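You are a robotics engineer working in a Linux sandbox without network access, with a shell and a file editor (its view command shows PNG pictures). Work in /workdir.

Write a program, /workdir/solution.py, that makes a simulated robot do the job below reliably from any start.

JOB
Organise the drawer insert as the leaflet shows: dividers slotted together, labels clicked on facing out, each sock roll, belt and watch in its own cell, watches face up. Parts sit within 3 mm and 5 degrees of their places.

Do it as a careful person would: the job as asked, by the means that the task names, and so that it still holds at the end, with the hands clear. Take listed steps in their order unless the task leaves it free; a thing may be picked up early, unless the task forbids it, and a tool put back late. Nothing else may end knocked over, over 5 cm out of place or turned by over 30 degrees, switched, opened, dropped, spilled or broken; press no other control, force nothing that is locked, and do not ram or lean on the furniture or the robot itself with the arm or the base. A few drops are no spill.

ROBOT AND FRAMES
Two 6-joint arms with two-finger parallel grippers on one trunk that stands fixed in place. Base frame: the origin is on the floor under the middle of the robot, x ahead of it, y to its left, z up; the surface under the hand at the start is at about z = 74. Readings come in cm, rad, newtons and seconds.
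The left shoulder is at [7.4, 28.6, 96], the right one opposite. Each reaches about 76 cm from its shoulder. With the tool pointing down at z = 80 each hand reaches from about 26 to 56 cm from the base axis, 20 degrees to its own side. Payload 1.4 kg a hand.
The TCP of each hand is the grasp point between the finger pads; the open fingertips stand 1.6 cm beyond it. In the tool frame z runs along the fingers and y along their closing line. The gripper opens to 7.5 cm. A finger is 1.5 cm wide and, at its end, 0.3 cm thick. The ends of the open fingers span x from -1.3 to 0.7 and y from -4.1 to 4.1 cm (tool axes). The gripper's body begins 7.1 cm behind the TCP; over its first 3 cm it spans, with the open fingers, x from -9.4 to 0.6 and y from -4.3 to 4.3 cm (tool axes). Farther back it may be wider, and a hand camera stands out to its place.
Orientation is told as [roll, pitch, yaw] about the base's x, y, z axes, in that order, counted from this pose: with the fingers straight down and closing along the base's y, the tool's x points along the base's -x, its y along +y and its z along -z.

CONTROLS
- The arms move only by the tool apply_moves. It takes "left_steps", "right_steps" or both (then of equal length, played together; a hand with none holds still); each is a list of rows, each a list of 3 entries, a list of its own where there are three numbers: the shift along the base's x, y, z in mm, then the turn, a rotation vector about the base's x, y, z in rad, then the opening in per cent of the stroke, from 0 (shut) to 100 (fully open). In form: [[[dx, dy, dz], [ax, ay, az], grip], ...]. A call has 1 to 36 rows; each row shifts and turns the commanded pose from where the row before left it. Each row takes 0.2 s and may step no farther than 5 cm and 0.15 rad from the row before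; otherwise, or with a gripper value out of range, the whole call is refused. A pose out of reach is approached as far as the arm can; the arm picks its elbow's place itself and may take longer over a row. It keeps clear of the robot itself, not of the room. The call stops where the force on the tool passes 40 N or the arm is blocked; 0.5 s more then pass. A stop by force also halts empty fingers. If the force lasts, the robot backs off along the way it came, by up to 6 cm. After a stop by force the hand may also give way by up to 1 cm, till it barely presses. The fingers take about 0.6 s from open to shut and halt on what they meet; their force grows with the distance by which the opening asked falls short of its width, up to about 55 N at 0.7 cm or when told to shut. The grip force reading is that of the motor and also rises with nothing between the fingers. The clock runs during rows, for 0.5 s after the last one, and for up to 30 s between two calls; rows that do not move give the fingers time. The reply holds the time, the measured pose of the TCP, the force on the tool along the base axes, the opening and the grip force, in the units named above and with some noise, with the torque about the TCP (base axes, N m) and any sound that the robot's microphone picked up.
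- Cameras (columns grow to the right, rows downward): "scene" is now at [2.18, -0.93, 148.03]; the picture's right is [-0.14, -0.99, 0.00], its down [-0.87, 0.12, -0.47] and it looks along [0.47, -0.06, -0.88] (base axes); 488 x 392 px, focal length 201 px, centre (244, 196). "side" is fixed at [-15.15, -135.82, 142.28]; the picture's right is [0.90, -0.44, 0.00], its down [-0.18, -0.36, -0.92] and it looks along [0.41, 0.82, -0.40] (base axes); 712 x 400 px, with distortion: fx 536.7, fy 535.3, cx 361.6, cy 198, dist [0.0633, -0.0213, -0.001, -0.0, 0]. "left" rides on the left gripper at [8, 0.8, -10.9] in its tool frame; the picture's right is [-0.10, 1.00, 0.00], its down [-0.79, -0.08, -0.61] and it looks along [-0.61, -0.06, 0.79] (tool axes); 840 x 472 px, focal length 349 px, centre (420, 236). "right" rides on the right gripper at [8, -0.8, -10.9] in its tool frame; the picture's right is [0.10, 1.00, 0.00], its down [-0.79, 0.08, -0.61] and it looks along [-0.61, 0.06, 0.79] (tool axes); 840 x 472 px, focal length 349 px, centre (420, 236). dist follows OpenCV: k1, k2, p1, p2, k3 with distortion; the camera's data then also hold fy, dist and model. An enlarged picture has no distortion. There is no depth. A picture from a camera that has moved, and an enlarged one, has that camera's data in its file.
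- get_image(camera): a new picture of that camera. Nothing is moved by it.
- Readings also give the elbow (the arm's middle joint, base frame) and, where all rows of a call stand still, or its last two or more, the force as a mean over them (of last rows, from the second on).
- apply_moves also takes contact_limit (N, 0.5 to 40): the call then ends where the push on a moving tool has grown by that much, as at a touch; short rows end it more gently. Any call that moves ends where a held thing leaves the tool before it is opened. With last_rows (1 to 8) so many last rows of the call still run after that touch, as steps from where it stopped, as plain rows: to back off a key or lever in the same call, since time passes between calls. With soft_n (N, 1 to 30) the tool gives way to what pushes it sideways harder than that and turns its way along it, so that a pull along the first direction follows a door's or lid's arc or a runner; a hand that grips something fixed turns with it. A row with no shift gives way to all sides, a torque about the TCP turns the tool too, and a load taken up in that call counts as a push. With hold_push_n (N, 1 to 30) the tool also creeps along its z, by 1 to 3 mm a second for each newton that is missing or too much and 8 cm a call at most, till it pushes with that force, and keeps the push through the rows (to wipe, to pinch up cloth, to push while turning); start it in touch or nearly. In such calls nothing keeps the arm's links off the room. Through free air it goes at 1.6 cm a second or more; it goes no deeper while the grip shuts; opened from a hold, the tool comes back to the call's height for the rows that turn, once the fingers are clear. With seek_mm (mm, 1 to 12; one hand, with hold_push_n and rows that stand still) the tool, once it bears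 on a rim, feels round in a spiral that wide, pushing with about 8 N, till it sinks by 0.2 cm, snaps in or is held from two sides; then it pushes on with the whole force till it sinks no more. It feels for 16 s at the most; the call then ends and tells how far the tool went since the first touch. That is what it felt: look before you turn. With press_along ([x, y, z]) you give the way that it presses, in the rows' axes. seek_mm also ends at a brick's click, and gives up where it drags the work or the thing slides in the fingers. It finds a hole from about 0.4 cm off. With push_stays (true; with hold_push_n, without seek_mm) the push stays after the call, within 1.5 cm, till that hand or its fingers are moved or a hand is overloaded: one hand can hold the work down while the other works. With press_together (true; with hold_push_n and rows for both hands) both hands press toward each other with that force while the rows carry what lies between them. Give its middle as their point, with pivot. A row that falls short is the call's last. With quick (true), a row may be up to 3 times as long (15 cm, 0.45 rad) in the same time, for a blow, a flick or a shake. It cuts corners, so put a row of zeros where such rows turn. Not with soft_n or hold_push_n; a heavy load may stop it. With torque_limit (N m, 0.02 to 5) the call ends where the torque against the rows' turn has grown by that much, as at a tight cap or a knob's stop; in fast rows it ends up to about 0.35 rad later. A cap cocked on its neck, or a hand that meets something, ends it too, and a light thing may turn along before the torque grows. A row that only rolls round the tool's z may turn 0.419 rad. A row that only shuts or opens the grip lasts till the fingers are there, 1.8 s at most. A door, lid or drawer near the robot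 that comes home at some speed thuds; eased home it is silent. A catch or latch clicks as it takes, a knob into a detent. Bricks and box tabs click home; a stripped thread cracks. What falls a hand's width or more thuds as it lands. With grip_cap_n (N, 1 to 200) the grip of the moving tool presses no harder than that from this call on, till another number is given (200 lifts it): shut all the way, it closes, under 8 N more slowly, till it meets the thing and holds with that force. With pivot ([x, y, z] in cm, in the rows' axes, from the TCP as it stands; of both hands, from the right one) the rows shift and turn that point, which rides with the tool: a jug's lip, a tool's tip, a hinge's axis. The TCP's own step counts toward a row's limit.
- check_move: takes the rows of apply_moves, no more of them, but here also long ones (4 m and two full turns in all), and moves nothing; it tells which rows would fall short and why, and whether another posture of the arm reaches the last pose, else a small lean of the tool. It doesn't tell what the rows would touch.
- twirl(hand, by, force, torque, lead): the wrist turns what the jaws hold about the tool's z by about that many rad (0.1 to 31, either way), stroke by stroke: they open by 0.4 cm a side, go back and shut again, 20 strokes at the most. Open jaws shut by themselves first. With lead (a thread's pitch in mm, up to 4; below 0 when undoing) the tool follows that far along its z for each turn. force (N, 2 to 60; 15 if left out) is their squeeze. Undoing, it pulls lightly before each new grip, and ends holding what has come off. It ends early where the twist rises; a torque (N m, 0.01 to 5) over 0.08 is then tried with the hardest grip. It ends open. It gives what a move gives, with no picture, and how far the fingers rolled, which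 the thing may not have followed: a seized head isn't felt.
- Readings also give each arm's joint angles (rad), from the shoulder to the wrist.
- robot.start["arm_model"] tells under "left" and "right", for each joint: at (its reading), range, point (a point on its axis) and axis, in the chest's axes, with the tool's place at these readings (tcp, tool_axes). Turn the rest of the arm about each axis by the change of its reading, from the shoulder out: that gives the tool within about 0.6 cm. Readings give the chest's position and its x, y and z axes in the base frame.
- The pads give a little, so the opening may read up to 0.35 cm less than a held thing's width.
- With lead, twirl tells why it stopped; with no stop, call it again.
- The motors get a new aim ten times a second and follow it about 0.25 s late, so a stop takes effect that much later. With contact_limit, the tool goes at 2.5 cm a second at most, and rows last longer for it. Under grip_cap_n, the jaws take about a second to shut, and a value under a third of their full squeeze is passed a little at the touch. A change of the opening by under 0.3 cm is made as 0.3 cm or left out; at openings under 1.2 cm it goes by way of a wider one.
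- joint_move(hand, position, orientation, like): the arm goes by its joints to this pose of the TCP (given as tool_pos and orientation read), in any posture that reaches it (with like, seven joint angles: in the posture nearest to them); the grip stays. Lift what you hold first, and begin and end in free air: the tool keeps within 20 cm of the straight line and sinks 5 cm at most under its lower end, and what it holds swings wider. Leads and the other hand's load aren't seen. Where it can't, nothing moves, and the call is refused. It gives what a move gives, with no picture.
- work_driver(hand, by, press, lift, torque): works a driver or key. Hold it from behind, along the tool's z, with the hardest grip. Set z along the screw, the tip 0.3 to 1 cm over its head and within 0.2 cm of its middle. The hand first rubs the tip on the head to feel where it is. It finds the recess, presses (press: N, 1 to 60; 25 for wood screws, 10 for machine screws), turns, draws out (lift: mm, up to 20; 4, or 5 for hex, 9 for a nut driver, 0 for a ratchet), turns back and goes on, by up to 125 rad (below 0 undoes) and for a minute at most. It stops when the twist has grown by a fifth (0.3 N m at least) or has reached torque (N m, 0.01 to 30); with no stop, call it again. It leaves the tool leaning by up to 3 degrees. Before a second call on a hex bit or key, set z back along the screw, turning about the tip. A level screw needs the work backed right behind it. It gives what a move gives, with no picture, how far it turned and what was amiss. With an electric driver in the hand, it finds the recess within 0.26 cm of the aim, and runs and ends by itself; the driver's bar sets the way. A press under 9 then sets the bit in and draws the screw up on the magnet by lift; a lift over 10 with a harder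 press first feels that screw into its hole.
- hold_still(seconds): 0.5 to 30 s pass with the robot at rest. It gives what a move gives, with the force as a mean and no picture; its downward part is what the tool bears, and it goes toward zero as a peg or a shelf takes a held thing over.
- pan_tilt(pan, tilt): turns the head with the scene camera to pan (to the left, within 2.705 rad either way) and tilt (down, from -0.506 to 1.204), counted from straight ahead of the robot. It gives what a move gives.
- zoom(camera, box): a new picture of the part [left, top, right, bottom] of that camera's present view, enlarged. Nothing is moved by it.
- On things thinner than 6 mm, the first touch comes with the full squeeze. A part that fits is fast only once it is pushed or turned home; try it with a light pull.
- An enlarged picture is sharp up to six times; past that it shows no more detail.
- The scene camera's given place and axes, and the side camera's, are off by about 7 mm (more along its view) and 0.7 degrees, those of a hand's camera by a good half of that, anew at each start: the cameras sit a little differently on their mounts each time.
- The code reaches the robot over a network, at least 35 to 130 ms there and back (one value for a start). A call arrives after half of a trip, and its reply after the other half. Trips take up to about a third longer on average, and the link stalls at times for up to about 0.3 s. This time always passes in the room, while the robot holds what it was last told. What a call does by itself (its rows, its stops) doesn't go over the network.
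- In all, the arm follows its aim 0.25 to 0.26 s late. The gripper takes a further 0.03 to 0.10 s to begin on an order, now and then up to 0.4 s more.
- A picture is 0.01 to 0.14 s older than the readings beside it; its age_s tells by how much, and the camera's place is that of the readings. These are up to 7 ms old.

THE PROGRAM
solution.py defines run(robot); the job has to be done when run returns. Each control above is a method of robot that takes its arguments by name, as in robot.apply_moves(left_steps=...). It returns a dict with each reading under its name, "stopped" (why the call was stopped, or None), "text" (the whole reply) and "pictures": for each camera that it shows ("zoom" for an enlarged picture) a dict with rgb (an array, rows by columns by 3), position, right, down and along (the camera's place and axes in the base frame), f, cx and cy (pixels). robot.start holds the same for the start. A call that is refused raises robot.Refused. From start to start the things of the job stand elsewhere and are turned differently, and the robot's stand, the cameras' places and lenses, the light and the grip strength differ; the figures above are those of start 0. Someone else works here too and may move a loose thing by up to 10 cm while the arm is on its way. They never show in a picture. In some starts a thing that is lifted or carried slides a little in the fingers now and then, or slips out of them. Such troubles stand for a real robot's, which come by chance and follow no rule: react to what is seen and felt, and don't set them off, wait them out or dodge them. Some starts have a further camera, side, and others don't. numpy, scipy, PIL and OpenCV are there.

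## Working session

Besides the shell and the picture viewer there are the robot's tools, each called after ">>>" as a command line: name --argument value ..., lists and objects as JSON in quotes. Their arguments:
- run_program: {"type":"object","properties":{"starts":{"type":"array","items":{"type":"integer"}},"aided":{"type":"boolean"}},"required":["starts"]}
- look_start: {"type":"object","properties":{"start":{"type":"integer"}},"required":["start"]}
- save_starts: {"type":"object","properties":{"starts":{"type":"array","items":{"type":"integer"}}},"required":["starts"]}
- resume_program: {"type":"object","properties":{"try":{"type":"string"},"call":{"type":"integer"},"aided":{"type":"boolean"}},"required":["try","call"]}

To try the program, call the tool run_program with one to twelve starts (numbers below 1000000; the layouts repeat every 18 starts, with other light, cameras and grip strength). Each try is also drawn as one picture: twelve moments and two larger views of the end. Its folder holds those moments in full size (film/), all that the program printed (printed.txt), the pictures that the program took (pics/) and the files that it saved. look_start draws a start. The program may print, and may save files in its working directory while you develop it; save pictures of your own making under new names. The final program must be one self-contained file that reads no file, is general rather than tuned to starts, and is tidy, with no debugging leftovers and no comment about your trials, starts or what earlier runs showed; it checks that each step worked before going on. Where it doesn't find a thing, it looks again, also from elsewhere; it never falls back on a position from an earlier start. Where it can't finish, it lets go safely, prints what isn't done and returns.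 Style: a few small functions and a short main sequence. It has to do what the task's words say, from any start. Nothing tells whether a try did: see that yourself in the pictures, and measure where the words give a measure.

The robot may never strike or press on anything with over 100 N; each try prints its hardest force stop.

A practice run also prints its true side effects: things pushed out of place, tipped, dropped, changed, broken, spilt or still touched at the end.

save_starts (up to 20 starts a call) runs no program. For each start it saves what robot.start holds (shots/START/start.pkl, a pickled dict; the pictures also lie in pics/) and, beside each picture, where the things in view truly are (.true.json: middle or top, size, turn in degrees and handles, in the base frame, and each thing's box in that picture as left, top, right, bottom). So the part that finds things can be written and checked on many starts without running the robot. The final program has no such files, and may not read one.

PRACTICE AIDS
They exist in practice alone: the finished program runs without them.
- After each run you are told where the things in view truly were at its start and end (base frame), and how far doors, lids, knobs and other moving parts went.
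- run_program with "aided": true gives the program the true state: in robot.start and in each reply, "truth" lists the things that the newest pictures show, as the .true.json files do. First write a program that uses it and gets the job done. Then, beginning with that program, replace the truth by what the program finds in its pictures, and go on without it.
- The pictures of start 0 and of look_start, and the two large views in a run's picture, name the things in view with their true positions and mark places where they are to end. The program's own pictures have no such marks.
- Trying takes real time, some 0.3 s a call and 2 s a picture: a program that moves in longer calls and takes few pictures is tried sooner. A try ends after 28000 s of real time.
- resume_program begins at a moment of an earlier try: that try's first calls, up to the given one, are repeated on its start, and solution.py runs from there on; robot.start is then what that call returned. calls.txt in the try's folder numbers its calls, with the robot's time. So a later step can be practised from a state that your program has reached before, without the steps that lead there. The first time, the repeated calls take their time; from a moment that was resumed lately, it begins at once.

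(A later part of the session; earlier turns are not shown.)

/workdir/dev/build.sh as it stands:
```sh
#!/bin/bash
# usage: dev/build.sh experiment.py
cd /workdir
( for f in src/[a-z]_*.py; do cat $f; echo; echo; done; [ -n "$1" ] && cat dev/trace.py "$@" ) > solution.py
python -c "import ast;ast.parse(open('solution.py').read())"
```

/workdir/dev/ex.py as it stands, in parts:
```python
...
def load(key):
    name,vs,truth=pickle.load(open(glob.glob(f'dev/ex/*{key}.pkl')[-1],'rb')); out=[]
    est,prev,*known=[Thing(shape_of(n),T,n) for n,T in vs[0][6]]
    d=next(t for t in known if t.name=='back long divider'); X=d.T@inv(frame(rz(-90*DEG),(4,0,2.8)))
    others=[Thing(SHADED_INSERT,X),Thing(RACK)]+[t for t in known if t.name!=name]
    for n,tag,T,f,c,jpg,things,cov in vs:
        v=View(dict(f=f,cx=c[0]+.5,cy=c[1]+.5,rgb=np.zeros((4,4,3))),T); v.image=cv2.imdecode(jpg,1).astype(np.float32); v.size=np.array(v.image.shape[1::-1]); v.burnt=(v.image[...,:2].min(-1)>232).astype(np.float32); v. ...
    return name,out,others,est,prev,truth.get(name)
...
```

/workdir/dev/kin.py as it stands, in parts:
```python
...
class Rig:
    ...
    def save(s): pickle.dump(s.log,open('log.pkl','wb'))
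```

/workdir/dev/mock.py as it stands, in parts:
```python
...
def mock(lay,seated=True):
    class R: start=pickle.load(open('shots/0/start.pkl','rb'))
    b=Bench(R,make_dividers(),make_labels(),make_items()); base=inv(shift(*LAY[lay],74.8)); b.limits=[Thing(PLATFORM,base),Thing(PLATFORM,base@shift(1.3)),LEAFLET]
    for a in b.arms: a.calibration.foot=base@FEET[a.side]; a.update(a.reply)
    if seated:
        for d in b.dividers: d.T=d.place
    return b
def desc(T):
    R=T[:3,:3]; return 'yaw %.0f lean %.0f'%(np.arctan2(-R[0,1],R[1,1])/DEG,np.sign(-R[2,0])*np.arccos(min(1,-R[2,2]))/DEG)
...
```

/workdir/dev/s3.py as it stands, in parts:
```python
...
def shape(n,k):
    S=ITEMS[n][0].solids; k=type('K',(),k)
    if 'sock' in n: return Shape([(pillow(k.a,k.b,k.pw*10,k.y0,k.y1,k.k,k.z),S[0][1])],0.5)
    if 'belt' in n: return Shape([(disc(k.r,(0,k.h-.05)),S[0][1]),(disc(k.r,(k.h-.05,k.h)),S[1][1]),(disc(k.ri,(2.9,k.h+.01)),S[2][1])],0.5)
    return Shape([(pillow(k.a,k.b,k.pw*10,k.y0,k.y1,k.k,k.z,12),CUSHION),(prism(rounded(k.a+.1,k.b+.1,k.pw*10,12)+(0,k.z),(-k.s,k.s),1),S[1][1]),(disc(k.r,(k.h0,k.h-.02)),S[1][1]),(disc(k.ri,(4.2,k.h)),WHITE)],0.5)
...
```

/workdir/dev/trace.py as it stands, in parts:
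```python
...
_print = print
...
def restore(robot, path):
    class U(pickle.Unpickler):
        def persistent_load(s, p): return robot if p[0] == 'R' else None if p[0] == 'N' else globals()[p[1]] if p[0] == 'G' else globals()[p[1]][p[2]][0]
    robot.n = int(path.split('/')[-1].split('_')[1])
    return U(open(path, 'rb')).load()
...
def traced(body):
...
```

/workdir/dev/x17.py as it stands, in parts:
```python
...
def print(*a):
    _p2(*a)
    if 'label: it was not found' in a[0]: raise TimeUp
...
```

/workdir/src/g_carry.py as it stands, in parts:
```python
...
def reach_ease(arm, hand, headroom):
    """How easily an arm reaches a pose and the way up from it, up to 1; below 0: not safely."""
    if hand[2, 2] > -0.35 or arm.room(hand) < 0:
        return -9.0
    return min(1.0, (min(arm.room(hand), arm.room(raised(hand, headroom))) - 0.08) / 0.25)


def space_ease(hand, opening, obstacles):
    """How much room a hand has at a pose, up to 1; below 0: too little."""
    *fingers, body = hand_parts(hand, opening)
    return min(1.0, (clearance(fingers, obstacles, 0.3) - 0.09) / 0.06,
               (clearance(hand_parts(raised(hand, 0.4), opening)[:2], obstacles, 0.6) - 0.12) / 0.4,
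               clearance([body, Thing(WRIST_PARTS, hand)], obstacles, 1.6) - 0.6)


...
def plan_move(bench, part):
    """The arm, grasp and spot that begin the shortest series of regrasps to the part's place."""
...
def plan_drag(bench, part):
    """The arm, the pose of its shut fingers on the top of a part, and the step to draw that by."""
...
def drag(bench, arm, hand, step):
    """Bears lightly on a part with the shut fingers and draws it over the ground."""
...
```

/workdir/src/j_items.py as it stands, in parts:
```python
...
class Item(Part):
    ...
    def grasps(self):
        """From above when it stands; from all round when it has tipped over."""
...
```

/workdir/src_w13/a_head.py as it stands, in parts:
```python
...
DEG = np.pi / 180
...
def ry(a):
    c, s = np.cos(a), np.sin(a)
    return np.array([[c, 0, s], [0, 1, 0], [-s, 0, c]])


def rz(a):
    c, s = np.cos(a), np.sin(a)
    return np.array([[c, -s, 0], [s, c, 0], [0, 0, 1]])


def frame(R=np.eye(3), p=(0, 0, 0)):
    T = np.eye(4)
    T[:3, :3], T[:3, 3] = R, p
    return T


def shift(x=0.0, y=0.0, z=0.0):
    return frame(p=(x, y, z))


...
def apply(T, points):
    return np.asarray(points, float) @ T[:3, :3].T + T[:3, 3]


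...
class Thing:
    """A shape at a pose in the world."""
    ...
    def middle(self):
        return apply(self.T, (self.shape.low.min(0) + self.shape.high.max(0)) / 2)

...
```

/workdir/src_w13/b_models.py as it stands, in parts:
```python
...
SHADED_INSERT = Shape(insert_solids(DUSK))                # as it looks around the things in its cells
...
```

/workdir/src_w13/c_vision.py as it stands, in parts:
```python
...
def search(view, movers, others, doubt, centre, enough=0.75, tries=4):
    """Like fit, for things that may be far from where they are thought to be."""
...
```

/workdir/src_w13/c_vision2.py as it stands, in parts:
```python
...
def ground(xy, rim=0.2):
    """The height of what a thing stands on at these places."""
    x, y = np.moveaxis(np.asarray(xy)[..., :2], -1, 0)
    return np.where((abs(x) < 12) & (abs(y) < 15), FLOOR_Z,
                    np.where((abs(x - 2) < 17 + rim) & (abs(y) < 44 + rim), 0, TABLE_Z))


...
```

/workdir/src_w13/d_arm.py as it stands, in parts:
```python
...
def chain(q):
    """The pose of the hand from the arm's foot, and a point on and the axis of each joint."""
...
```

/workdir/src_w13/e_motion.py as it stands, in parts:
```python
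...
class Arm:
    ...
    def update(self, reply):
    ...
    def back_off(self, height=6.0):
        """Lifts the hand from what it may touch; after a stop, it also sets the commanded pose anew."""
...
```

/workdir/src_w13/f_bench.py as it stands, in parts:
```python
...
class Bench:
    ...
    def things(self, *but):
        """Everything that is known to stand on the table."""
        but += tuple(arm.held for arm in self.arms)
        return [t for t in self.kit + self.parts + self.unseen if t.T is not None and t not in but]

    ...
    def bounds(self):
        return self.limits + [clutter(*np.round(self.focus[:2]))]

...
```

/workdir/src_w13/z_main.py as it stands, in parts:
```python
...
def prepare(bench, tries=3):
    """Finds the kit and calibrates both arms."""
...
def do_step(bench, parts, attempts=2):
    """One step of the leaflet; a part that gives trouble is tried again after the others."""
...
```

View /workdir/dev/t.png

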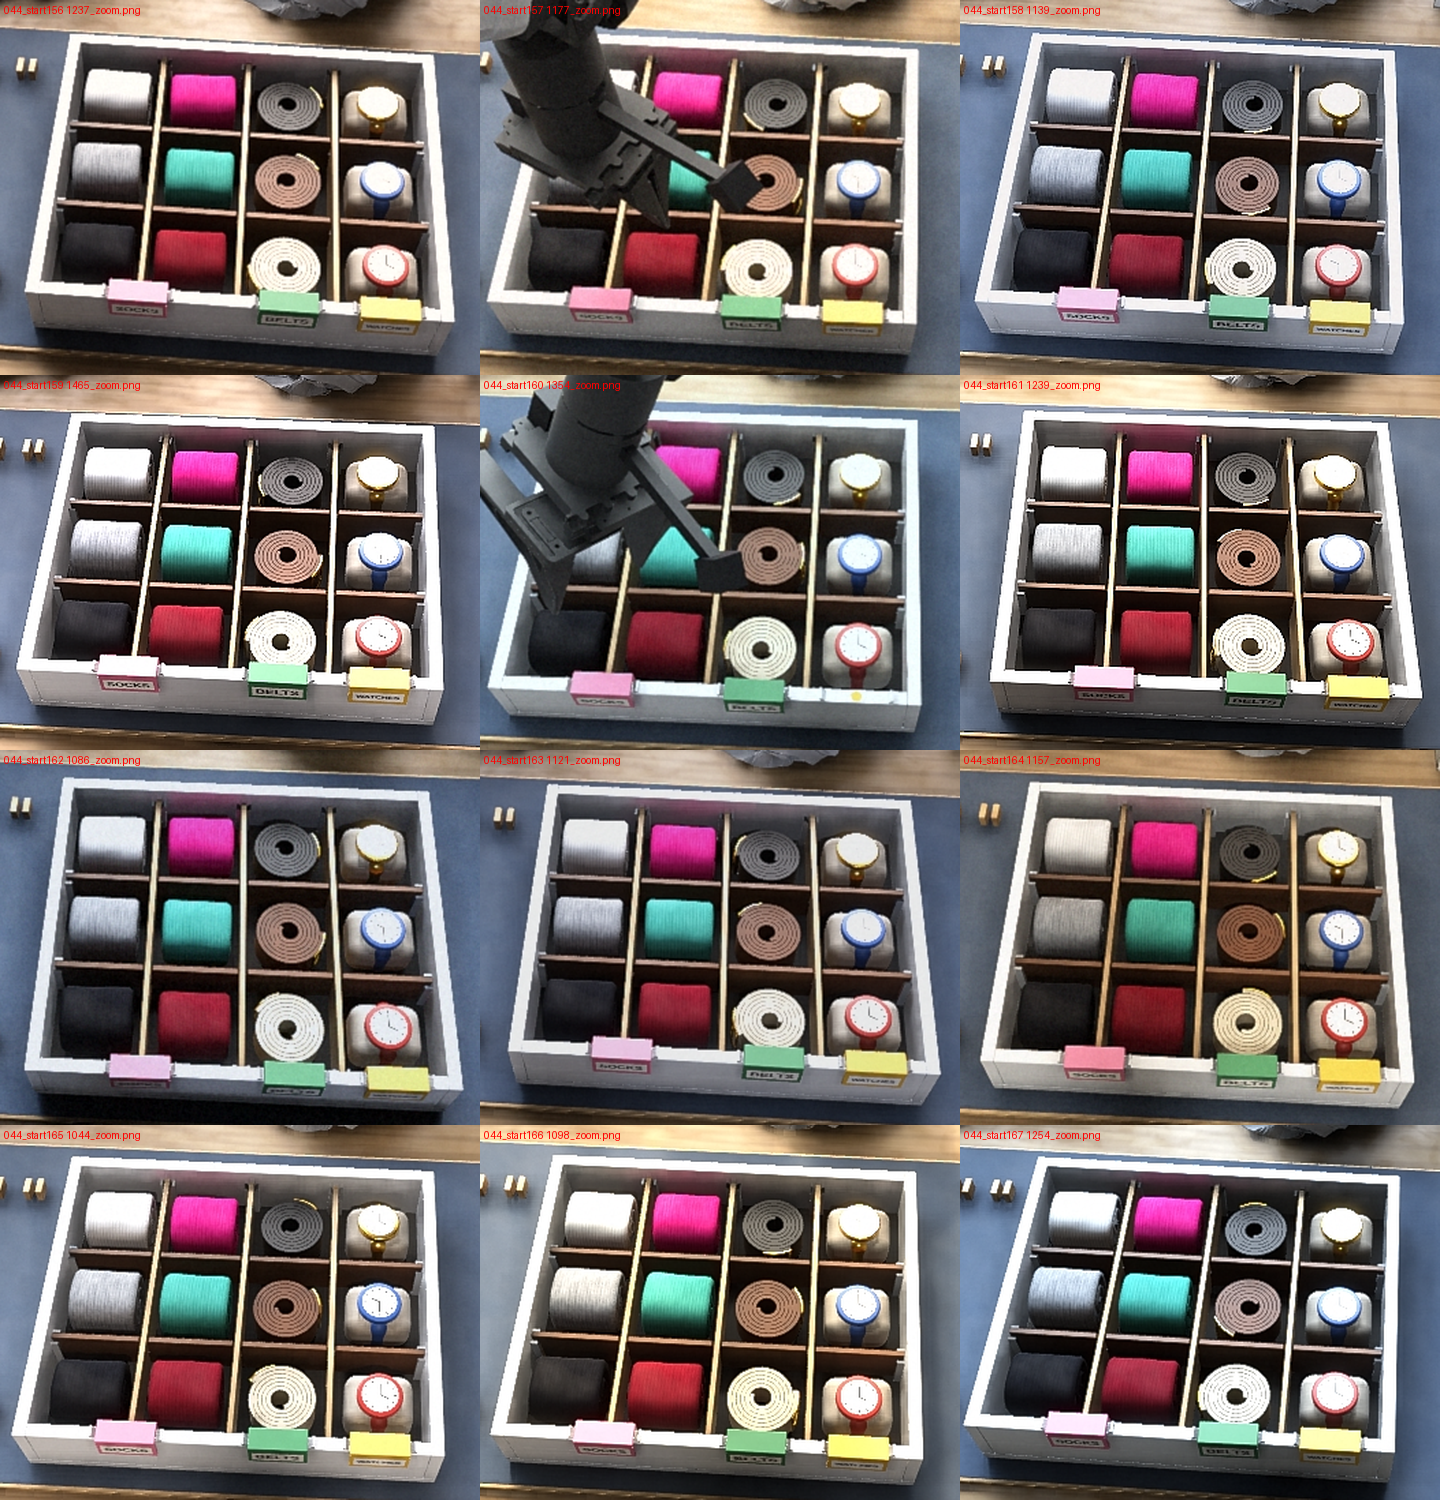

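View /workdir/runs/044_start160/film.png

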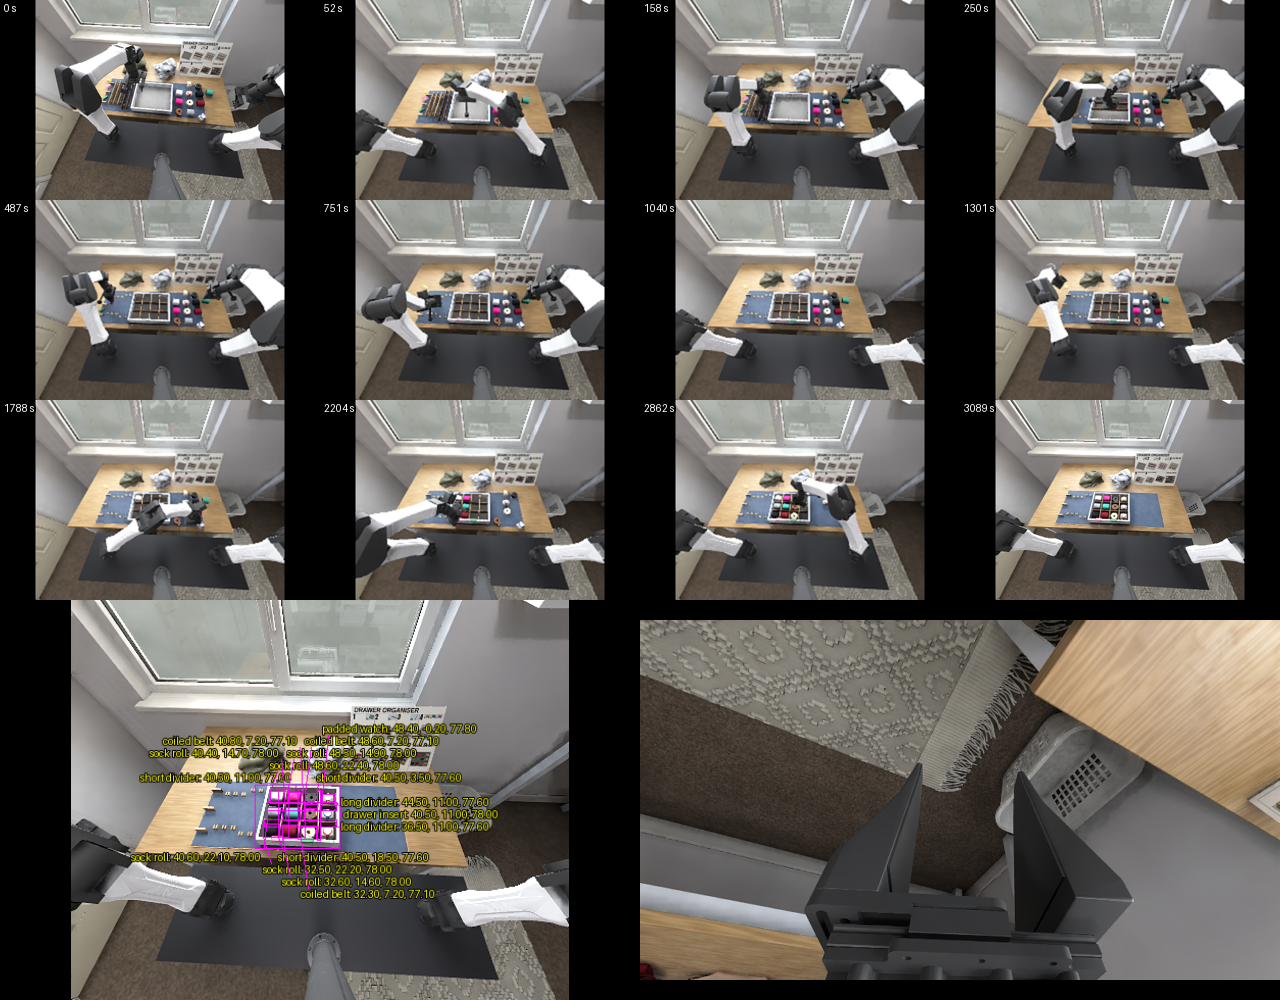

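```bash
cd /workdir && sed -n 38,135p src/i_labels.py
```

```text
        raise Trouble('it does not click on')
    arm.let_go()


class Label(Part):
    def grasps(self):
        """From all round it: by its ends, by its legs, and from its web to its short leg."""
        grasps = []
        for angle, flip in itertools.product(np.arange(48) * 7.5 * DEG, (0, np.pi)):
            R = ry(angle) @ rz(flip)
            grasps.append(grasp_at((0, 0, 0.2 if R[2, 2] < 0.2 else -0.4), R, 0.4, 4.4))
            for y in (0, -1.1, 1.1):
                if abs(R[2, 2]) > 0.7:
                    grasps.append(grasp_at((0, y, -0.3), rz(90 * DEG) @ R, 0.4, 1.68, 0.3 * abs(y)))
                if R[2, 2] < -0.7:
                    grasps.append(grasp_at((0.4, y, -0.3), ry(90 * DEG) @ rz(90 * DEG) @ R, 0.6, 1.6,
                                           0.7 + 0.3 * abs(y)))
        return grasps

    def goals(self, bench):
        return [Spot(self.place, self.place, click_label)]

    def stops(self, bench):
        """It can hang on the insert's left wall, or be laid or tipped over on the empty rack."""
        stops = [Spot(shift(z=0.7) @ T, T, hang_label)
                 for T in (bench.insert.T @ frame(rz(90 * DEG), (x, 15.5, RIM_Z)) for x in (-8.3, 0, 8.3))]
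        others = bench.things(self, *bench.kit)
        middle = max([(2, 28, 1), (2, 23, 1), (2, 33, 1)],
                     key=lambda p: min(t.distance([p], 5)[0] for t in others))
        for yaw, (turn, tilt) in itertools.product(np.arange(8) * 45, ((90, 0), (90, 25), (180, 0), (180, 30))):
            poses = [frame(rz(yaw * DEG) @ ry(-angle * DEG), middle) for angle in (turn + tilt, turn)]
            put, rest = [shift(z=-apply(T, self.shape.corners)[:, 2].min()) @ T for T in poses]
            stops.append(Spot(shift(z=0.05) @ put, rest, set_down))
        return stops

    def leads(self, bench):
        """Places where it may be: where it was, then where its colour shows in ever more views."""
        if self.T is not None:
            yield self.middle()
        surveys = [lambda: bench.from_above((2, 36, 1), (0, 0, 3))]
        places = LABEL_AREA if self.T is None else sorted(LABEL_AREA, key=lambda p: norm(p - self.middle()))
        tried = []
        for survey in surveys + [functools.partial(bench.inspect, p, 1, 14) for p in places]:
            blobs = [blob for view in survey() for blob in label_blobs(view, self.name)]
            log('  leads', self.name, [(round(b[0]), b[1][:2].round()) for b in blobs])
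            for _, point, _ in sorted(blobs, key=lambda blob: -blob[0])[:2]:
                if -19 < point[0] < 35 and -16 < point[1] < 59 and all(norm(point - p) > 2 for p in tried):
                    tried.append(point)
                    yield point

    def locate(self, bench):
        for rank, point in enumerate(self.leads(bench)):
            for count in (3, 6):
                views = bench.inspect(point, count)
                best, lead = fit_label(views, self.name, point, bench.scenery(self), self.T)
                if best.T is None and rank or best.share > 0.5 and best.merit > 1.2 and lead > 0.1:
                    break
                if best.share > 0.35:
                    point = Thing(self.shape, best.T).middle()
            for v in views: keep(None, self.name, v, [Thing(self.shape, best.T, self.name)] if best.share else [])
            log('  located', self.name, round(best.share, 2), round(lead, 2), best.share and (best.T[:3, 3], best.T[:3, 0], best.T[:3, 2]))
            if best.share > 0.45 and best.merit > 0.3 or best.merit > 1:
                self.T = best.T
                return
        raise Trouble('it was not found')

    def colour_test(self, views, others):
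        seen = [(view, label_signs(balance(view, others), self.name, self.middle())) for view in views]
        seen = [entry for entry in seen if entry[1].max() > 0]
        return lambda trial: (sum(max(0, agreement(*entry, trial, others)) - 0.75 for entry in seen) / 2
                              - 0.1 * norm(gap(self.T, trial.T) * [1, 1, 1, 3, 3, 3]))

    def confirm(self, bench, arm):
        trial, view = Thing(self.shape, self.T, self.name), bench.look(arm)
        share = fit([view], [trial], bench.scenery(self), spread(0.08, 1.5))[0]
        log('  confirm', round(share, 2), gap(self.T, trial.T)[:3], gap(self.T, trial.T)[3:] / DEG); keep(None, 'confirm', view, [trial])
        if share < 0.36:
            raise Trouble('it is not where it was')
        self.T = trial.T

    def review(self, bench, arm):
        self.known = self.done


def make_labels():
    return [Label(name, shape, shift(-12.5, y, RIM_Z)) for name, (shape, y) in LABELS.items()]
```

```bash
cd /workdir && sed -n '1,3p' runs/044_start160/calls.txt | cut -c1-200; awk 'NR%15==0' runs/044_start160/calls.txt | cut -c1-60 | sed -n '28,42p'; python - <<'EOF'
import glob,os
from PIL import Image,ImageDraw
fs=sorted(glob.glob('runs/044_start160/pics/*.png'),key=lambda f:int(os.path.basename(f).split('_')[0]))
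print([os.path.basename(f)[:-4] for f in fs if 470<int(os.path.basename(f).split('_')[0])<640])
EOF
```

```text
1 7.6 s apply_moves
2 12.2 s apply_moves
3 13.4 s pan_tilt
420 775.7 s apply_moves
435 804.4 s get_image
450 831.0 s apply_moves
465 864.0 s apply_moves
480 915.5 s apply_moves
495 959.7 s apply_moves
510 1019.0 s apply_moves
525 1074.1 s apply_moves
540 1137.8 s get_image
555 1180.6 s apply_moves
570 1238.2 s apply_moves
585 1301.1 s apply_moves
600 1329.2 s get_image
615 1393.7 s apply_moves
630 1447.3 s apply_moves
['474_zoom', '477_left', '480_left', '483_left', '486_left', '493_zoom', '494_left', '495_zoom', '496_zoom', '508_zoom', '512_zoom', '513_zoom', '516_left', '520_left', '523_left', '526_left', '537_zoom', '541_left', '545_left', '548_left', '550_left', '555_left', '559_left', '561_left', '563_left', '566_left', '570_zoom', '571_zoom', '573_left', '576_left', '579_left', '582_left', '586_left', '588_left', '591_left', '594_left', '597_left', '601_left', '612_zoom', '615_left', '619_left', '623_left', '625_left', '629_left', '632_left', '635_left', '638_left']
```

```bash
cd /workdir && python - <<'EOF'
from PIL import Image,ImageDraw
ns=['512_zoom','516_left','520_left','523_left','526_left','541_left','545_left','548_left','573_left','576_left','579_left','601_left']
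out=Image.new('RGB',(1260,236*4))
for k,n in enumerate(ns):
    im=Image.open(f'runs/044_start160/pics/{n}.png').convert('RGB'); im.thumbnail((420,236)); ImageDraw.Draw(im).text((3,3),n,fill=(255,0,0)); out.paste(im,(420*(k%3),236*(k//3)))
out.save('dev/t.png')
EOF
```

```text
(no output)
```

View /workdir/dev/t.png

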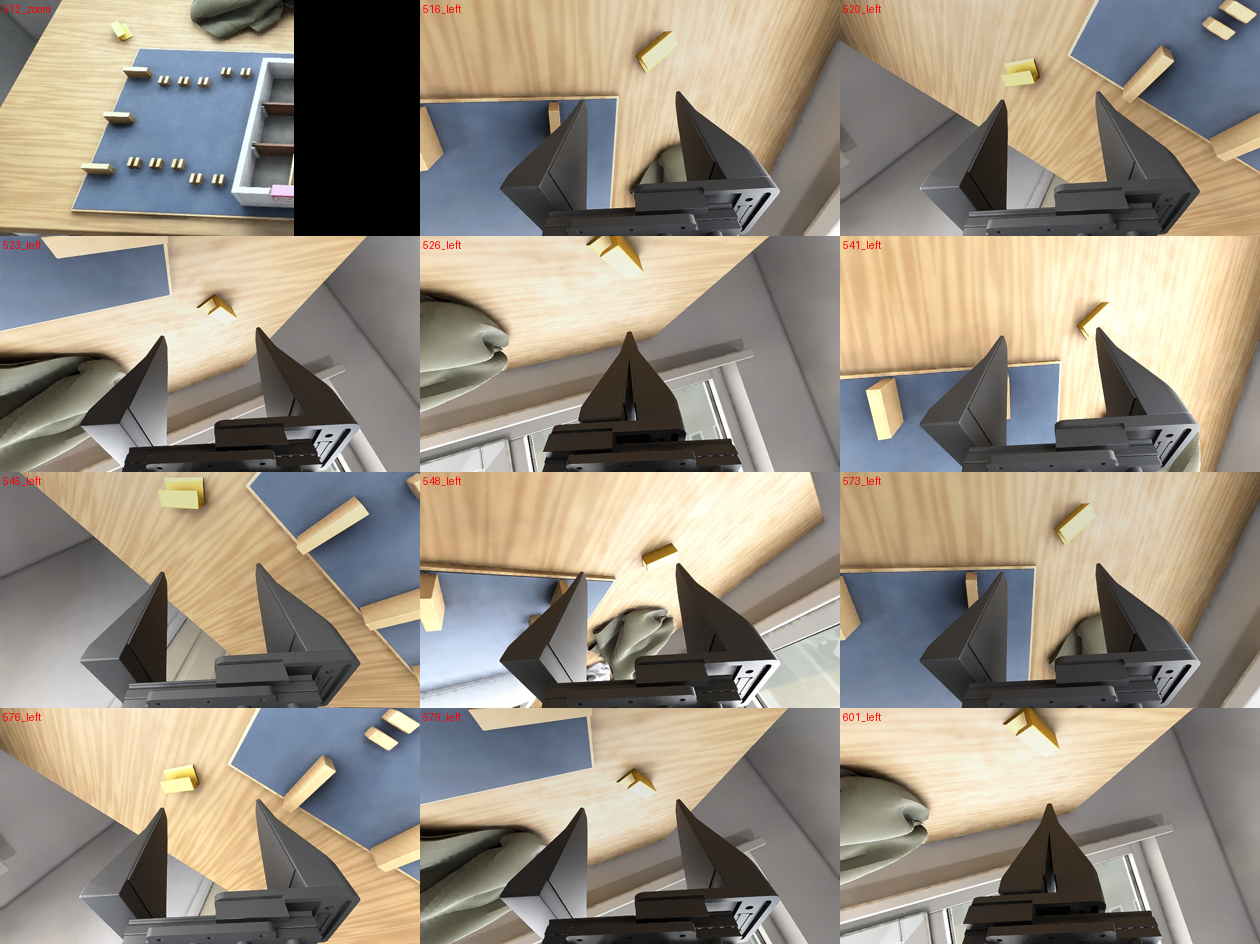

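```bash
cd /workdir && sed -n 60,92p src/b_models.py; grep -n "^LABEL_AREA" -A3 src/i_labels.py; grep -n "^def label_shape" -A9 src/b_models.py; grep -l "plan_drag" dev/*.py; python - <<'EOF'
import json
for n in ('526_left','601_left','591_left'): print(n,json.load(open(f'runs/044_start160/pics/{n}.json')).get('position'))
EOF
```

```text
INSERT, RACK = Shape(insert_solids()), Shape(rack_solids())
SHADED_INSERT = Shape(insert_solids(DUSK))                # as it looks around the things in its cells


def divider_shape(half, notches, up, colour):
    """A divider along x: a bar, and the teeth between the notches on its upper or lower side."""
    cuts = np.r_[-half, np.ravel([(x - 0.25, x + 0.25) for x in notches]), half].reshape(-1, 2)
    return Shape([(box((-half, half), (-0.2, 0.2), (0, -2 * up)), colour)]
                 + [(box(xs, (-0.2, 0.2), (0, 2 * up)), colour) for xs in cuts])


LONG = divider_shape(14.95, SHORT_Y, 1, WALNUT)
SHORT = divider_shape(11.95, sorted(LONG_X), -1, BEECH)
LEAFLET = Thing(Shape([(box((28, 60), (-70, 0), (8, 35)), BLACK)], 3))
UNSEEN = Thing(Shape([(box((-17, 22), (-52, -17), (0, 4.8)), BLACK)], 3))   # where the items lie about
PLATFORM = Shape([(box((-30, 15.3), (-47, 47), (78, 85.4)), (42, 43, 46))], 1.5)


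@functools.lru_cache(None)
def clutter(x, y):
    """The back of the table, where other things lie; but there is a bay around a part at x, y."""
    ys, fronts = (-90, y - 13, y - 7, y + 7, y + 13, 90), np.maximum(24, (0, x - 3, x + 5, x - 3, 0))
    solids = [(box((front, 60), ys[k:k + 2], (TABLE_Z, 9)), BLACK) for k, front in enumerate(fronts)]
    return Thing(Shape(solids, 3))


def label_shape(colour):
    """A label as it sits on the front wall: the web on top, the long leg with the text outside."""
    legs = [[(0.84 * s, 0), (0.54 * s, 0), (0.54 * s, 0.45 - h), (0.74 * s, -h), (0.84 * s, -h)]
            for s, h in ((-1, 2.0), (1, 1.1))]
    solids = [box((-0.84, 0.84), (-2.2, 2.2), (0, 0.5))] + [prism(leg, (-2.2, 2.2), 1) for leg in legs]
3:LABEL_AREA = [(-11, 38, 1), (2, 40, 1), (15, 39, 1), (0, 26, 1),
4-              (-6, 0, 3), (8, 0, 3), (-15, 12, 1), (-15, -12, 1)]
5-
6-
88:def label_shape(colour):
89-    """A label as it sits on the front wall: the web on top, the long leg with the text outside."""
90-    legs = [[(0.84 * s, 0), (0.54 * s, 0), (0.54 * s, 0.45 - h), (0.74 * s, -h), (0.84 * s, -h)]
91-            for s, h in ((-1, 2.0), (1, 1.1))]
92-    solids = [box((-0.84, 0.84), (-2.2, 2.2), (0, 0.5))] + [prism(leg, (-2.2, 2.2), 1) for leg in legs]
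93-    text = box((-0.85, -0.7), (-1.93, 1.93), (-0.25, -1.65))
94-    return Shape([(solid, colour) for solid in solids], 0.2, [(text, WHITE)])
95-
96-
97-def rounded(a, b, power, count=16):
dev/n3.py
dev/n4.py
dev/o7.py
526_left [50.95, 55.41, 84.79]
601_left [50.85, 55.33, 84.7]
591_left [58.4, 44.94, 86.87]
```

```bash
cd /workdir && python - <<'EOF'
import re,glob,numpy as np
np.set_printoptions(precision=1,suppress=True,linewidth=200)
rows=[]
for r in sorted(glob.glob('runs/03[01378]_*')+glob.glob('runs/04[123]_*')):
    try: L=open(r+'/log.txt').read()
    except: continue
    s=int(r.split('start')[1])
    for c in('pink','green','yellow'):
        m=re.search(r'located %s label (0\.[5-9]\d*) \S+ \((.*)\)'%c,L)
        if m:
            p,x,z=eval('('+m[2]+')',{'array':np.array}); rows.append((c,s%18,s,p,x,z))
for c in('pink','green','yellow'):
    seen=set(); out=[]
    for cc,l,s,p,x,z in sorted(rows,key=lambda r:r[1]):
        k=(l,round(p[0]/2),round(p[1]/2))
        if cc==c and k not in seen and (p[0]>16 or p[1]>47 or p[0]<-10): seen.add(k); out.append('L%d(%.0f,%.0f)'%(l,p[0],p[1]))
    print(c,' '.join(out))
print([r for r in rows if r[1]==16 and r[0]=='yellow'])
EOF
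```

```text
pink L0(19,37) L2(9,50) L4(19,51) L6(20,44) L7(18,45) L9(17,40) L17(21,44)
green L1(-15,32) L2(-14,41) L3(-15,40) L4(-14,30) L5(-18,41) L7(-11,44) L10(-16,40) L11(-12,42) L12(-12,40) L13(-11,41) L15(-16,43) L17(-13,30)
yellow L1(16,39) L4(17,43) L7(20,39) L7(20,39) L8(20,35) L12(16,41)
[('yellow', 16, 88, array([15.1, 45.6,  0.6]), array([0. , 0.2, 1. ]), array([-0.9,  0.4, -0.1])), ('yellow', 16, 124, array([15.2, 45.6,  0.6]), array([-0. ,  0.2,  1. ]), array([-0.9,  0.4, -0.1]))]
```

```bash
cd /workdir && cat > dev/q9.py <<'EOF'
exec(open('/workdir/dev/mock.py').read())
def lying(P,x,y,yaw):
    T=frame(rz(yaw*DEG)@ry(-90*DEG),(x,y,0)); T=shift(*(np.r_[x,y,0]-Thing(P.shape,T).middle()))@T
    return shift(z=float(ground(np.array([x,y])))-apply(T,P.shape.corners)[:,2].min())@T
def solve(b,P,verbose=False):
    out=[]; P.drags=4
    for _ in range(6):
        b.focus=P.middle(); arm,g,spot=plan_move(b,P)
        if arm: return True,out+['%s w%.1f [%s]'%(arm.side[0],g.width,desc(P.T@g.T))]
        if not P.drags: break
        arm,hand,step=plan_drag(b,P); P.drags-=1
        if not arm: out.append('nodrag'); break
        out.append('drag(%.1f,%.1f)'%tuple(step)); P.T=shift(*step)@P.T
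    return False,out
if __name__=='__main__':
    b=mock(16); P=b.labels[2]
    for l in b.labels[:2]: l.T=l.place
    for yaw in range(0,360,45):
        P.T=lying(P,24,49,yaw); b.focus=P.middle(); obs=b.things(P)+b.bounds()
        E=np.array([(reach_ease(b.left,P.T@g.T,6),space_ease(P.T@g.T,g.width+1,obs),space_ease(P.T@g.T,g.width+1,obs[:-1])) for g in P.grasps() if reach_ease(b.left,P.T@g.T,6)>-.3]).reshape(-1,3)
        t=time.time(); print(yaw,'reach',len(E),'space',(E[:,1]>-.3).sum(),'w/o clutter',(E[:,2]>-.3).sum(),*solve(b,P),'%.0fs'%(time.time()-t),flush=True)
EOF
timeout 550 python dev/q9.py
```

```text
0 reach 4 space 1 w/o clutter 1 True ['l w4.4 [yaw -0 lean 45]'] 1s
45 reach 4 space 0 w/o clutter 0 True ['drag(-5.8,1.2)', 'l w4.4 [yaw 45 lean 38]'] 7s
90 reach 1 space 1 w/o clutter 1 True ['l w1.6 [yaw -0 lean 45]'] 2s
135 reach 2 space 0 w/o clutter 0 True ['drag(-5.8,1.2)', 'l w1.6 [yaw 45 lean 38]'] 9s
180 reach 3 space 0 w/o clutter 0 True ['drag(-5.9,0.4)', 'l w4.4 [yaw -0 lean 38]'] 9s
225 reach 4 space 0 w/o clutter 0 True ['drag(-5.8,1.2)', 'l w4.4 [yaw 45 lean 38]'] 8s
270 reach 1 space 1 w/o clutter 1 True ['l w1.6 [yaw -0 lean 45]'] 2s
315 reach 2 space 0 w/o clutter 0 True ['drag(-5.8,1.2)', 'l w1.6 [yaw 45 lean 38]'] 7s
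```

```bash
cd /workdir && sed -n 1,29p dev/trace.py | cut -c1-200; cat > dev/x7.py <<'EOF'
def organise(bench):
    prepare(bench)
    do_step(bench, bench.dividers[:2]); do_step(bench, bench.dividers[2:])
    bench.insert.shape = SHADED_INSERT
    do_step(bench, bench.labels, 1)
run = traced(run)
EOF
dev/build.sh dev/x7.py
```

```text
# ---- dev only
import pickle, time, traceback, io
np.set_printoptions(precision=2, suppress=True, linewidth=170)
LOGF = open('log.txt', 'w')
_print = print
def log(*a): _print(*a, file=LOGF, flush=True)
def print(*a):
    log('PRINT', SPY[0].n, *a)
    if a[0].startswith(('Not done', 'The drawer', 'Stopping')): _print(*a)
LIMIT = 4200
class TimeUp(BaseException): pass
def describe(T):
    R = T[:3, :3]; return '[yaw %.0f lean %.0f]' % (np.arctan2(-R[0, 1], R[1, 1]) / DEG, np.sign(-R[2, 0]) * np.arccos(min(1, -R[2, 2])) / DEG)
SPY = []
class Spy:
    def __init__(s, robot): s._r, s.start, s.Refused, s.n, s.calls = robot, robot.start, robot.Refused, 0, []; SPY.append(s)
    def __getattr__(s, name):
        f = getattr(s._r, name)
        def g(**kw):
            r = f(**kw); s.n += 1
            extra = [str(v)[:200] for k, v in r.items() if ('reach' in k or k in ('stopped', 'heard')) and v]
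            if extra: log('#', s.n, name, extra)
            s.calls.append((s.n, name, kw, {k: v for k, v in r.items() if k != 'pictures'}))
            if r.get('time', 0) > LIMIT: raise TimeUp
            return r
        return g
VIEWS = []
```

>>> run_program --starts '[160]'

```text
start 160: the program ran to its end; ended at 1098 s after 546 calls; force stops 0; side effects: none; picture: runs/045_start160/film.png
truly, at the start (base frame, cm): drawer insert middle [40.5, 11.0, 78.0], turned -90.0 degrees; long divider middle [42.5, 31.5, 76.8], turned 0.0 degrees; long divider middle [42.5, 35.3, 76.8], turned 0.0 degrees; short divider middle [42.5, 39.1, 76.8], turned 0.0 degrees; short divider middle [42.5, 42.9, 76.8], turned 0.0 degrees; short divider middle [42.5, 46.7, 76.8], turned 0.0 degrees; sock roll middle [46.9, -11.0, 77.2], turned -96.0 degrees; sock roll middle [29.5, -19.8, 77.2], turned -90.0 degrees; sock roll middle [46.9, -28.6, 77.2], turned -84.0 degrees; sock roll middle [38.2, -11.0, 77.2], turned -96.0 degrees; sock roll middle [49.9, -37.7, 76.4], turned 79.0 degrees; sock roll middle [38.2, -28.6, 77.2], turned -84.0 degrees; coiled belt middle [55.6, -28.6, 76.3], turned -90.0 degrees; coiled belt middle [29.5, -11.0, 76.3], turned 20.0 degrees; coiled belt middle [38.2, -19.8, 76.3], turned 130.0 degrees; padded watch middle [57.2, -20.3, 77.0], turned 7.0 degrees
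truly, at the end (base frame, cm): drawer insert middle [40.5, 11.0, 78.0], turned -90.0 degrees; long divider middle [44.5, 11.0, 77.6], turned -90.0 degrees; long divider middle [36.5, 11.0, 77.6], turned -90.0 degrees; short divider middle [40.5, 3.5, 77.6], turned 0.0 degrees; short divider middle [40.5, 11.0, 77.6], turned 0.0 degrees; short divider middle [40.5, 18.5, 77.6], turned 0.0 degrees; sock roll middle [46.9, -11.0, 77.2], turned -96.0 degrees; sock roll middle [29.5, -19.8, 77.2], turned -90.0 degrees; sock roll middle [46.9, -28.6, 77.2], turned -84.0 degrees; sock roll middle [38.2, -11.0, 77.2], turned -96.0 degrees; sock roll middle [49.9, -37.7, 76.4], turned 79.0 degrees; sock roll middle [38.2, -28.6, 77.2], turned -84.0 degrees; coiled belt middle [55.6, -28.6, 76.3], turned -90.0 degrees; coiled belt middle [29.5, -11.0, 76.3], turned 20.0 degrees; coiled belt middle [38.2, -19.8, 76.3], turned 130.0 degrees; padded watch middle [57.2, -20.3, 77.0], turned 7.0 degrees
Not done: white sock, grey sock, black sock, pink sock, teal sock, red sock, black belt, brown belt, cream belt, gold watch, blue watch, red watch
```

```bash
cd /workdir && grep -n "zoom" runs/044_start160/calls.txt | awk -F: '$1>455 && $1<550' | cut -d: -f2 | tr '\n' ';'; ls runs/045_start160 | grep ck_; grep -E "yellow" runs/045_start160/log.txt | cut -c1-200 | head -4
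```

```text
459 844.8 s zoom;463 862.4 s zoom;464 862.8 s zoom;487 924.9 s zoom;517 1040.2 s zoom;518 1040.4 s zoom;ck_121_front_long_divider.pkl
ck_158_right_short_divider.pkl
ck_192_middle_short_divider.pkl
ck_227_left_short_divider.pkl
ck_332_pink_label.pkl
ck_435_green_label.pkl
ck_543_yellow_label.pkl
ck_88_back_long_divider.pkl
  leads yellow label [(9, array([16., 46.]))]
  located yellow label 0.73 0.67 (array([15.12, 45.57,  0.61]), array([0.  , 0.22, 0.98]), array([-0.9 ,  0.43, -0.09]))
MOVE yellow label 450 left 1.6 from [15.12 45.57  0.61] [yaw 65 lean 27] to [ 2.   28.    1.02] [yaw 45 lean 44] set_down t 879.7
  measure yellow label (0.26, array([-0.03, -0.05,  0.12]), array([-1.6,  0.5, -1.3])) (0.2, array([-0.03, -0.04,  0.13]), array([-1.4,  0.7, -0.8]))
```

```bash
cd /workdir && cp runs/045_start160/ck_435_green_label.pkl dev/ck_464_x160.pkl && cat > dev/x8.py <<'EOF'
def body(robot):
    bench = restore(robot, '/workdir/dev/ck_464_x160.pkl')
    for arm in bench.arms:
        arm.update(robot.start); arm.aim, arm.command, arm.astray = arm.q, chain(arm.q)[0], True
        arm.opening = arm.width; arm.back_off(1)
    bench.lookout = None
    do_step(bench, bench.labels, 1)
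    _print([l.done for l in bench.labels])
run = traced(body)
EOF
dev/build.sh dev/x8.py
```

```text
(no output)
```

>>> resume_program --try "044_start160" --call 464

```text
start 160: the program ran to its end; ended at 1521 s after 206 calls; force stops 0; side effects: none; picture: runs/046_start160/film.png
truly, at the start (base frame, cm): drawer insert middle [40.5, 11.0, 78.0], turned -90.0 degrees; long divider middle [42.5, 31.5, 76.8], turned 0.0 degrees; long divider middle [42.5, 35.3, 76.8], turned 0.0 degrees; short divider middle [42.5, 39.1, 76.8], turned 0.0 degrees; short divider middle [42.5, 42.9, 76.8], turned 0.0 degrees; short divider middle [42.5, 46.7, 76.8], turned 0.0 degrees; sock roll middle [46.9, -11.0, 77.2], turned -96.0 degrees; sock roll middle [29.5, -19.8, 77.2], turned -90.0 degrees; sock roll middle [46.9, -28.6, 77.2], turned -84.0 degrees; sock roll middle [38.2, -11.0, 77.2], turned -96.0 degrees; sock roll middle [49.9, -37.7, 76.4], turned 79.0 degrees; sock roll middle [38.2, -28.6, 77.2], turned -84.0 degrees; coiled belt middle [55.6, -28.6, 76.3], turned -90.0 degrees; coiled belt middle [29.5, -11.0, 76.3], turned 20.0 degrees; coiled belt middle [38.2, -19.8, 76.3], turned 130.0 degrees; padded watch middle [57.2, -20.3, 77.0], turned 7.0 degrees
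truly, at the end (base frame, cm): drawer insert middle [40.5, 11.0, 78.0], turned -90.0 degrees; long divider middle [44.5, 11.0, 77.6], turned -90.0 degrees; long divider middle [36.5, 11.0, 77.6], turned -90.0 degrees; short divider middle [40.4, 3.5, 77.6], turned 0.0 degrees; short divider middle [40.4, 11.0, 77.6], turned 0.0 degrees; short divider middle [40.5, 18.5, 77.6], turned 0.0 degrees; sock roll middle [46.9, -11.0, 77.2], turned -96.0 degrees; sock roll middle [29.5, -19.8, 77.2], turned -90.0 degrees; sock roll middle [46.9, -28.6, 77.2], turned -84.0 degrees; sock roll middle [38.2, -11.0, 77.2], turned -96.0 degrees; sock roll middle [49.9, -37.7, 76.4], turned 79.0 degrees; sock roll middle [38.2, -28.6, 77.2], turned -84.0 degrees; coiled belt middle [55.6, -28.6, 76.3], turned -90.0 degrees; coiled belt middle [29.5, -11.0, 76.3], turned 20.0 degrees; coiled belt middle [38.2, -19.8, 76.3], turned 130.0 degrees; padded watch middle [57.2, -20.3, 77.0], turned 7.0 degrees
[True, True, False]
```

```bash
cd /workdir && sed -E 's/array\(//g; s/\]\)/]/g; s/ +/ /g; s/\[ /[/g; s/ \]/]/g' runs/046_start160/log.txt | grep -v "^look.*share 0\.[6-9]" | cut -c1-170
```

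```text
 insert 0.85 [-0.01 0.01 -0.05]
 leads yellow label [(4, [22., 48.])]
look 480 left share 0.57 at [18.44 45.2 5.8] moved [-0. 0.01 0.06] [-0.13 0.09 -0.03] t 0.1
 fit_label 1.67
 located yellow label 0.89 0.75 ([22.75, 49.54, 0.1], [-0. , -0.01, 1.], [-0.65, 0.76, 0.])
DRAG yellow label 480 [-5.79 1.15] ('left', '[yaw 16 lean 45]')
look 483 left share 0.00 at [22.98 48.18 7.35] moved [0. 0. 0.] [0. 0. 0.] t 0.1
 insert 0.85 [-0.01 0.01 -0.05]
look 495 left share 1.00 at [15.11 47.19 6.52] moved [0.01 0.02 -0.03] [-0.01 -0.11 0.04] t 0.1
look 514 left share 0.58 at [14.18 49.56 6.9] moved [-0.02 0.06 0.04] [0.19 0. 0.04] t 0.1
 fit_label 1.42
 located yellow label 0.82 0.02 ([22.57, 49.51, 0.31], [0. , 0.03, 1.], [-0.64, 0.77, -0.02])
DRAG yellow label 519 [-5.79 1.15] ('left', '[yaw 16 lean 45]')
look 522 left share 0.00 at [22.61 48.09 7.65] moved [0. 0. 0.] [0. 0. 0.] t 0.1
 insert 0.85 [-0.01 0.01 -0.06]
 located yellow label 0.0 0.0 0.0
 leads yellow label [(4, [22., 48.])]
look 570 left share 0.50 at [18.19 46.78 6.33] moved [0.01 0.03 0.01] [-0.08 0.05 -0.01] t 0.6
 fit_label 1.58
 located yellow label 0.78 0.61 ([22.84, 49.33, 0.18], [0.02, 0.03, 1.], [-0.66, 0.75, -0.01])
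DRAG yellow label 570 [-5.79 1.15] ('left', '[yaw 16 lean 45]')
look 573 left share 0.00 at [22.65 47.99 7.64] moved [0. 0. 0.] [0. 0. 0.] t 0.1
 insert 0.85 [-0.01 0.01 -0.05]
look 597 left share 1.00 at [15.46 47.02 6.81] moved [0.02 0.02 -0.01] [-0.03 -0. -0.] t 0.1
look 607 left share 0.54 at [14.18 49.3 6.69] moved [0.03 0.08 0.03] [0.15 -0.02 0.05] t 0.1
 fit_label 1.51
 located yellow label 0.86 0.06 ([22.81, 49.19, 0.29], [0. , 0.02, 1.], [-0.67, 0.75, -0.01])
DRAG yellow label 612 [-5.79 1.15] ('left', '[yaw 16 lean 45]')
look 615 left share 0.00 at [22.75 47.87 7.5] moved [0. 0. 0.] [0. 0. 0.] t 0.1
 insert 0.86 [-0.01 0.01 -0.05]
look 655 left share 0.56 at [14.28 48.38 7.07] moved [0.01 0.04 0.03] [0.15 -0.05 -0.] t 0.1
 located yellow label 0.0 0.0 0.0
 leads yellow label [(4, [23., 47.])]
look 670 left share 0.58 at [18.57 44.57 5.62] moved [-0.01 -0.03 -0.01] [-0.16 0.13 -0.05] t 0.1
 fit_label 1.69
 located yellow label 0.92 0.78 ([23.13, 49.08, 0.07], [-0., -0., 1.], [-0.7 , 0.72, 0.])
NO PLAN yellow label [[-0. 0.72 -0.7 23.13]
 [-0. 0.7 0.72 49.08]
 [1. 0.01 0. 0.07]
 [0. 0. 0. 1.]]
checkpoint yellow_label 670
```

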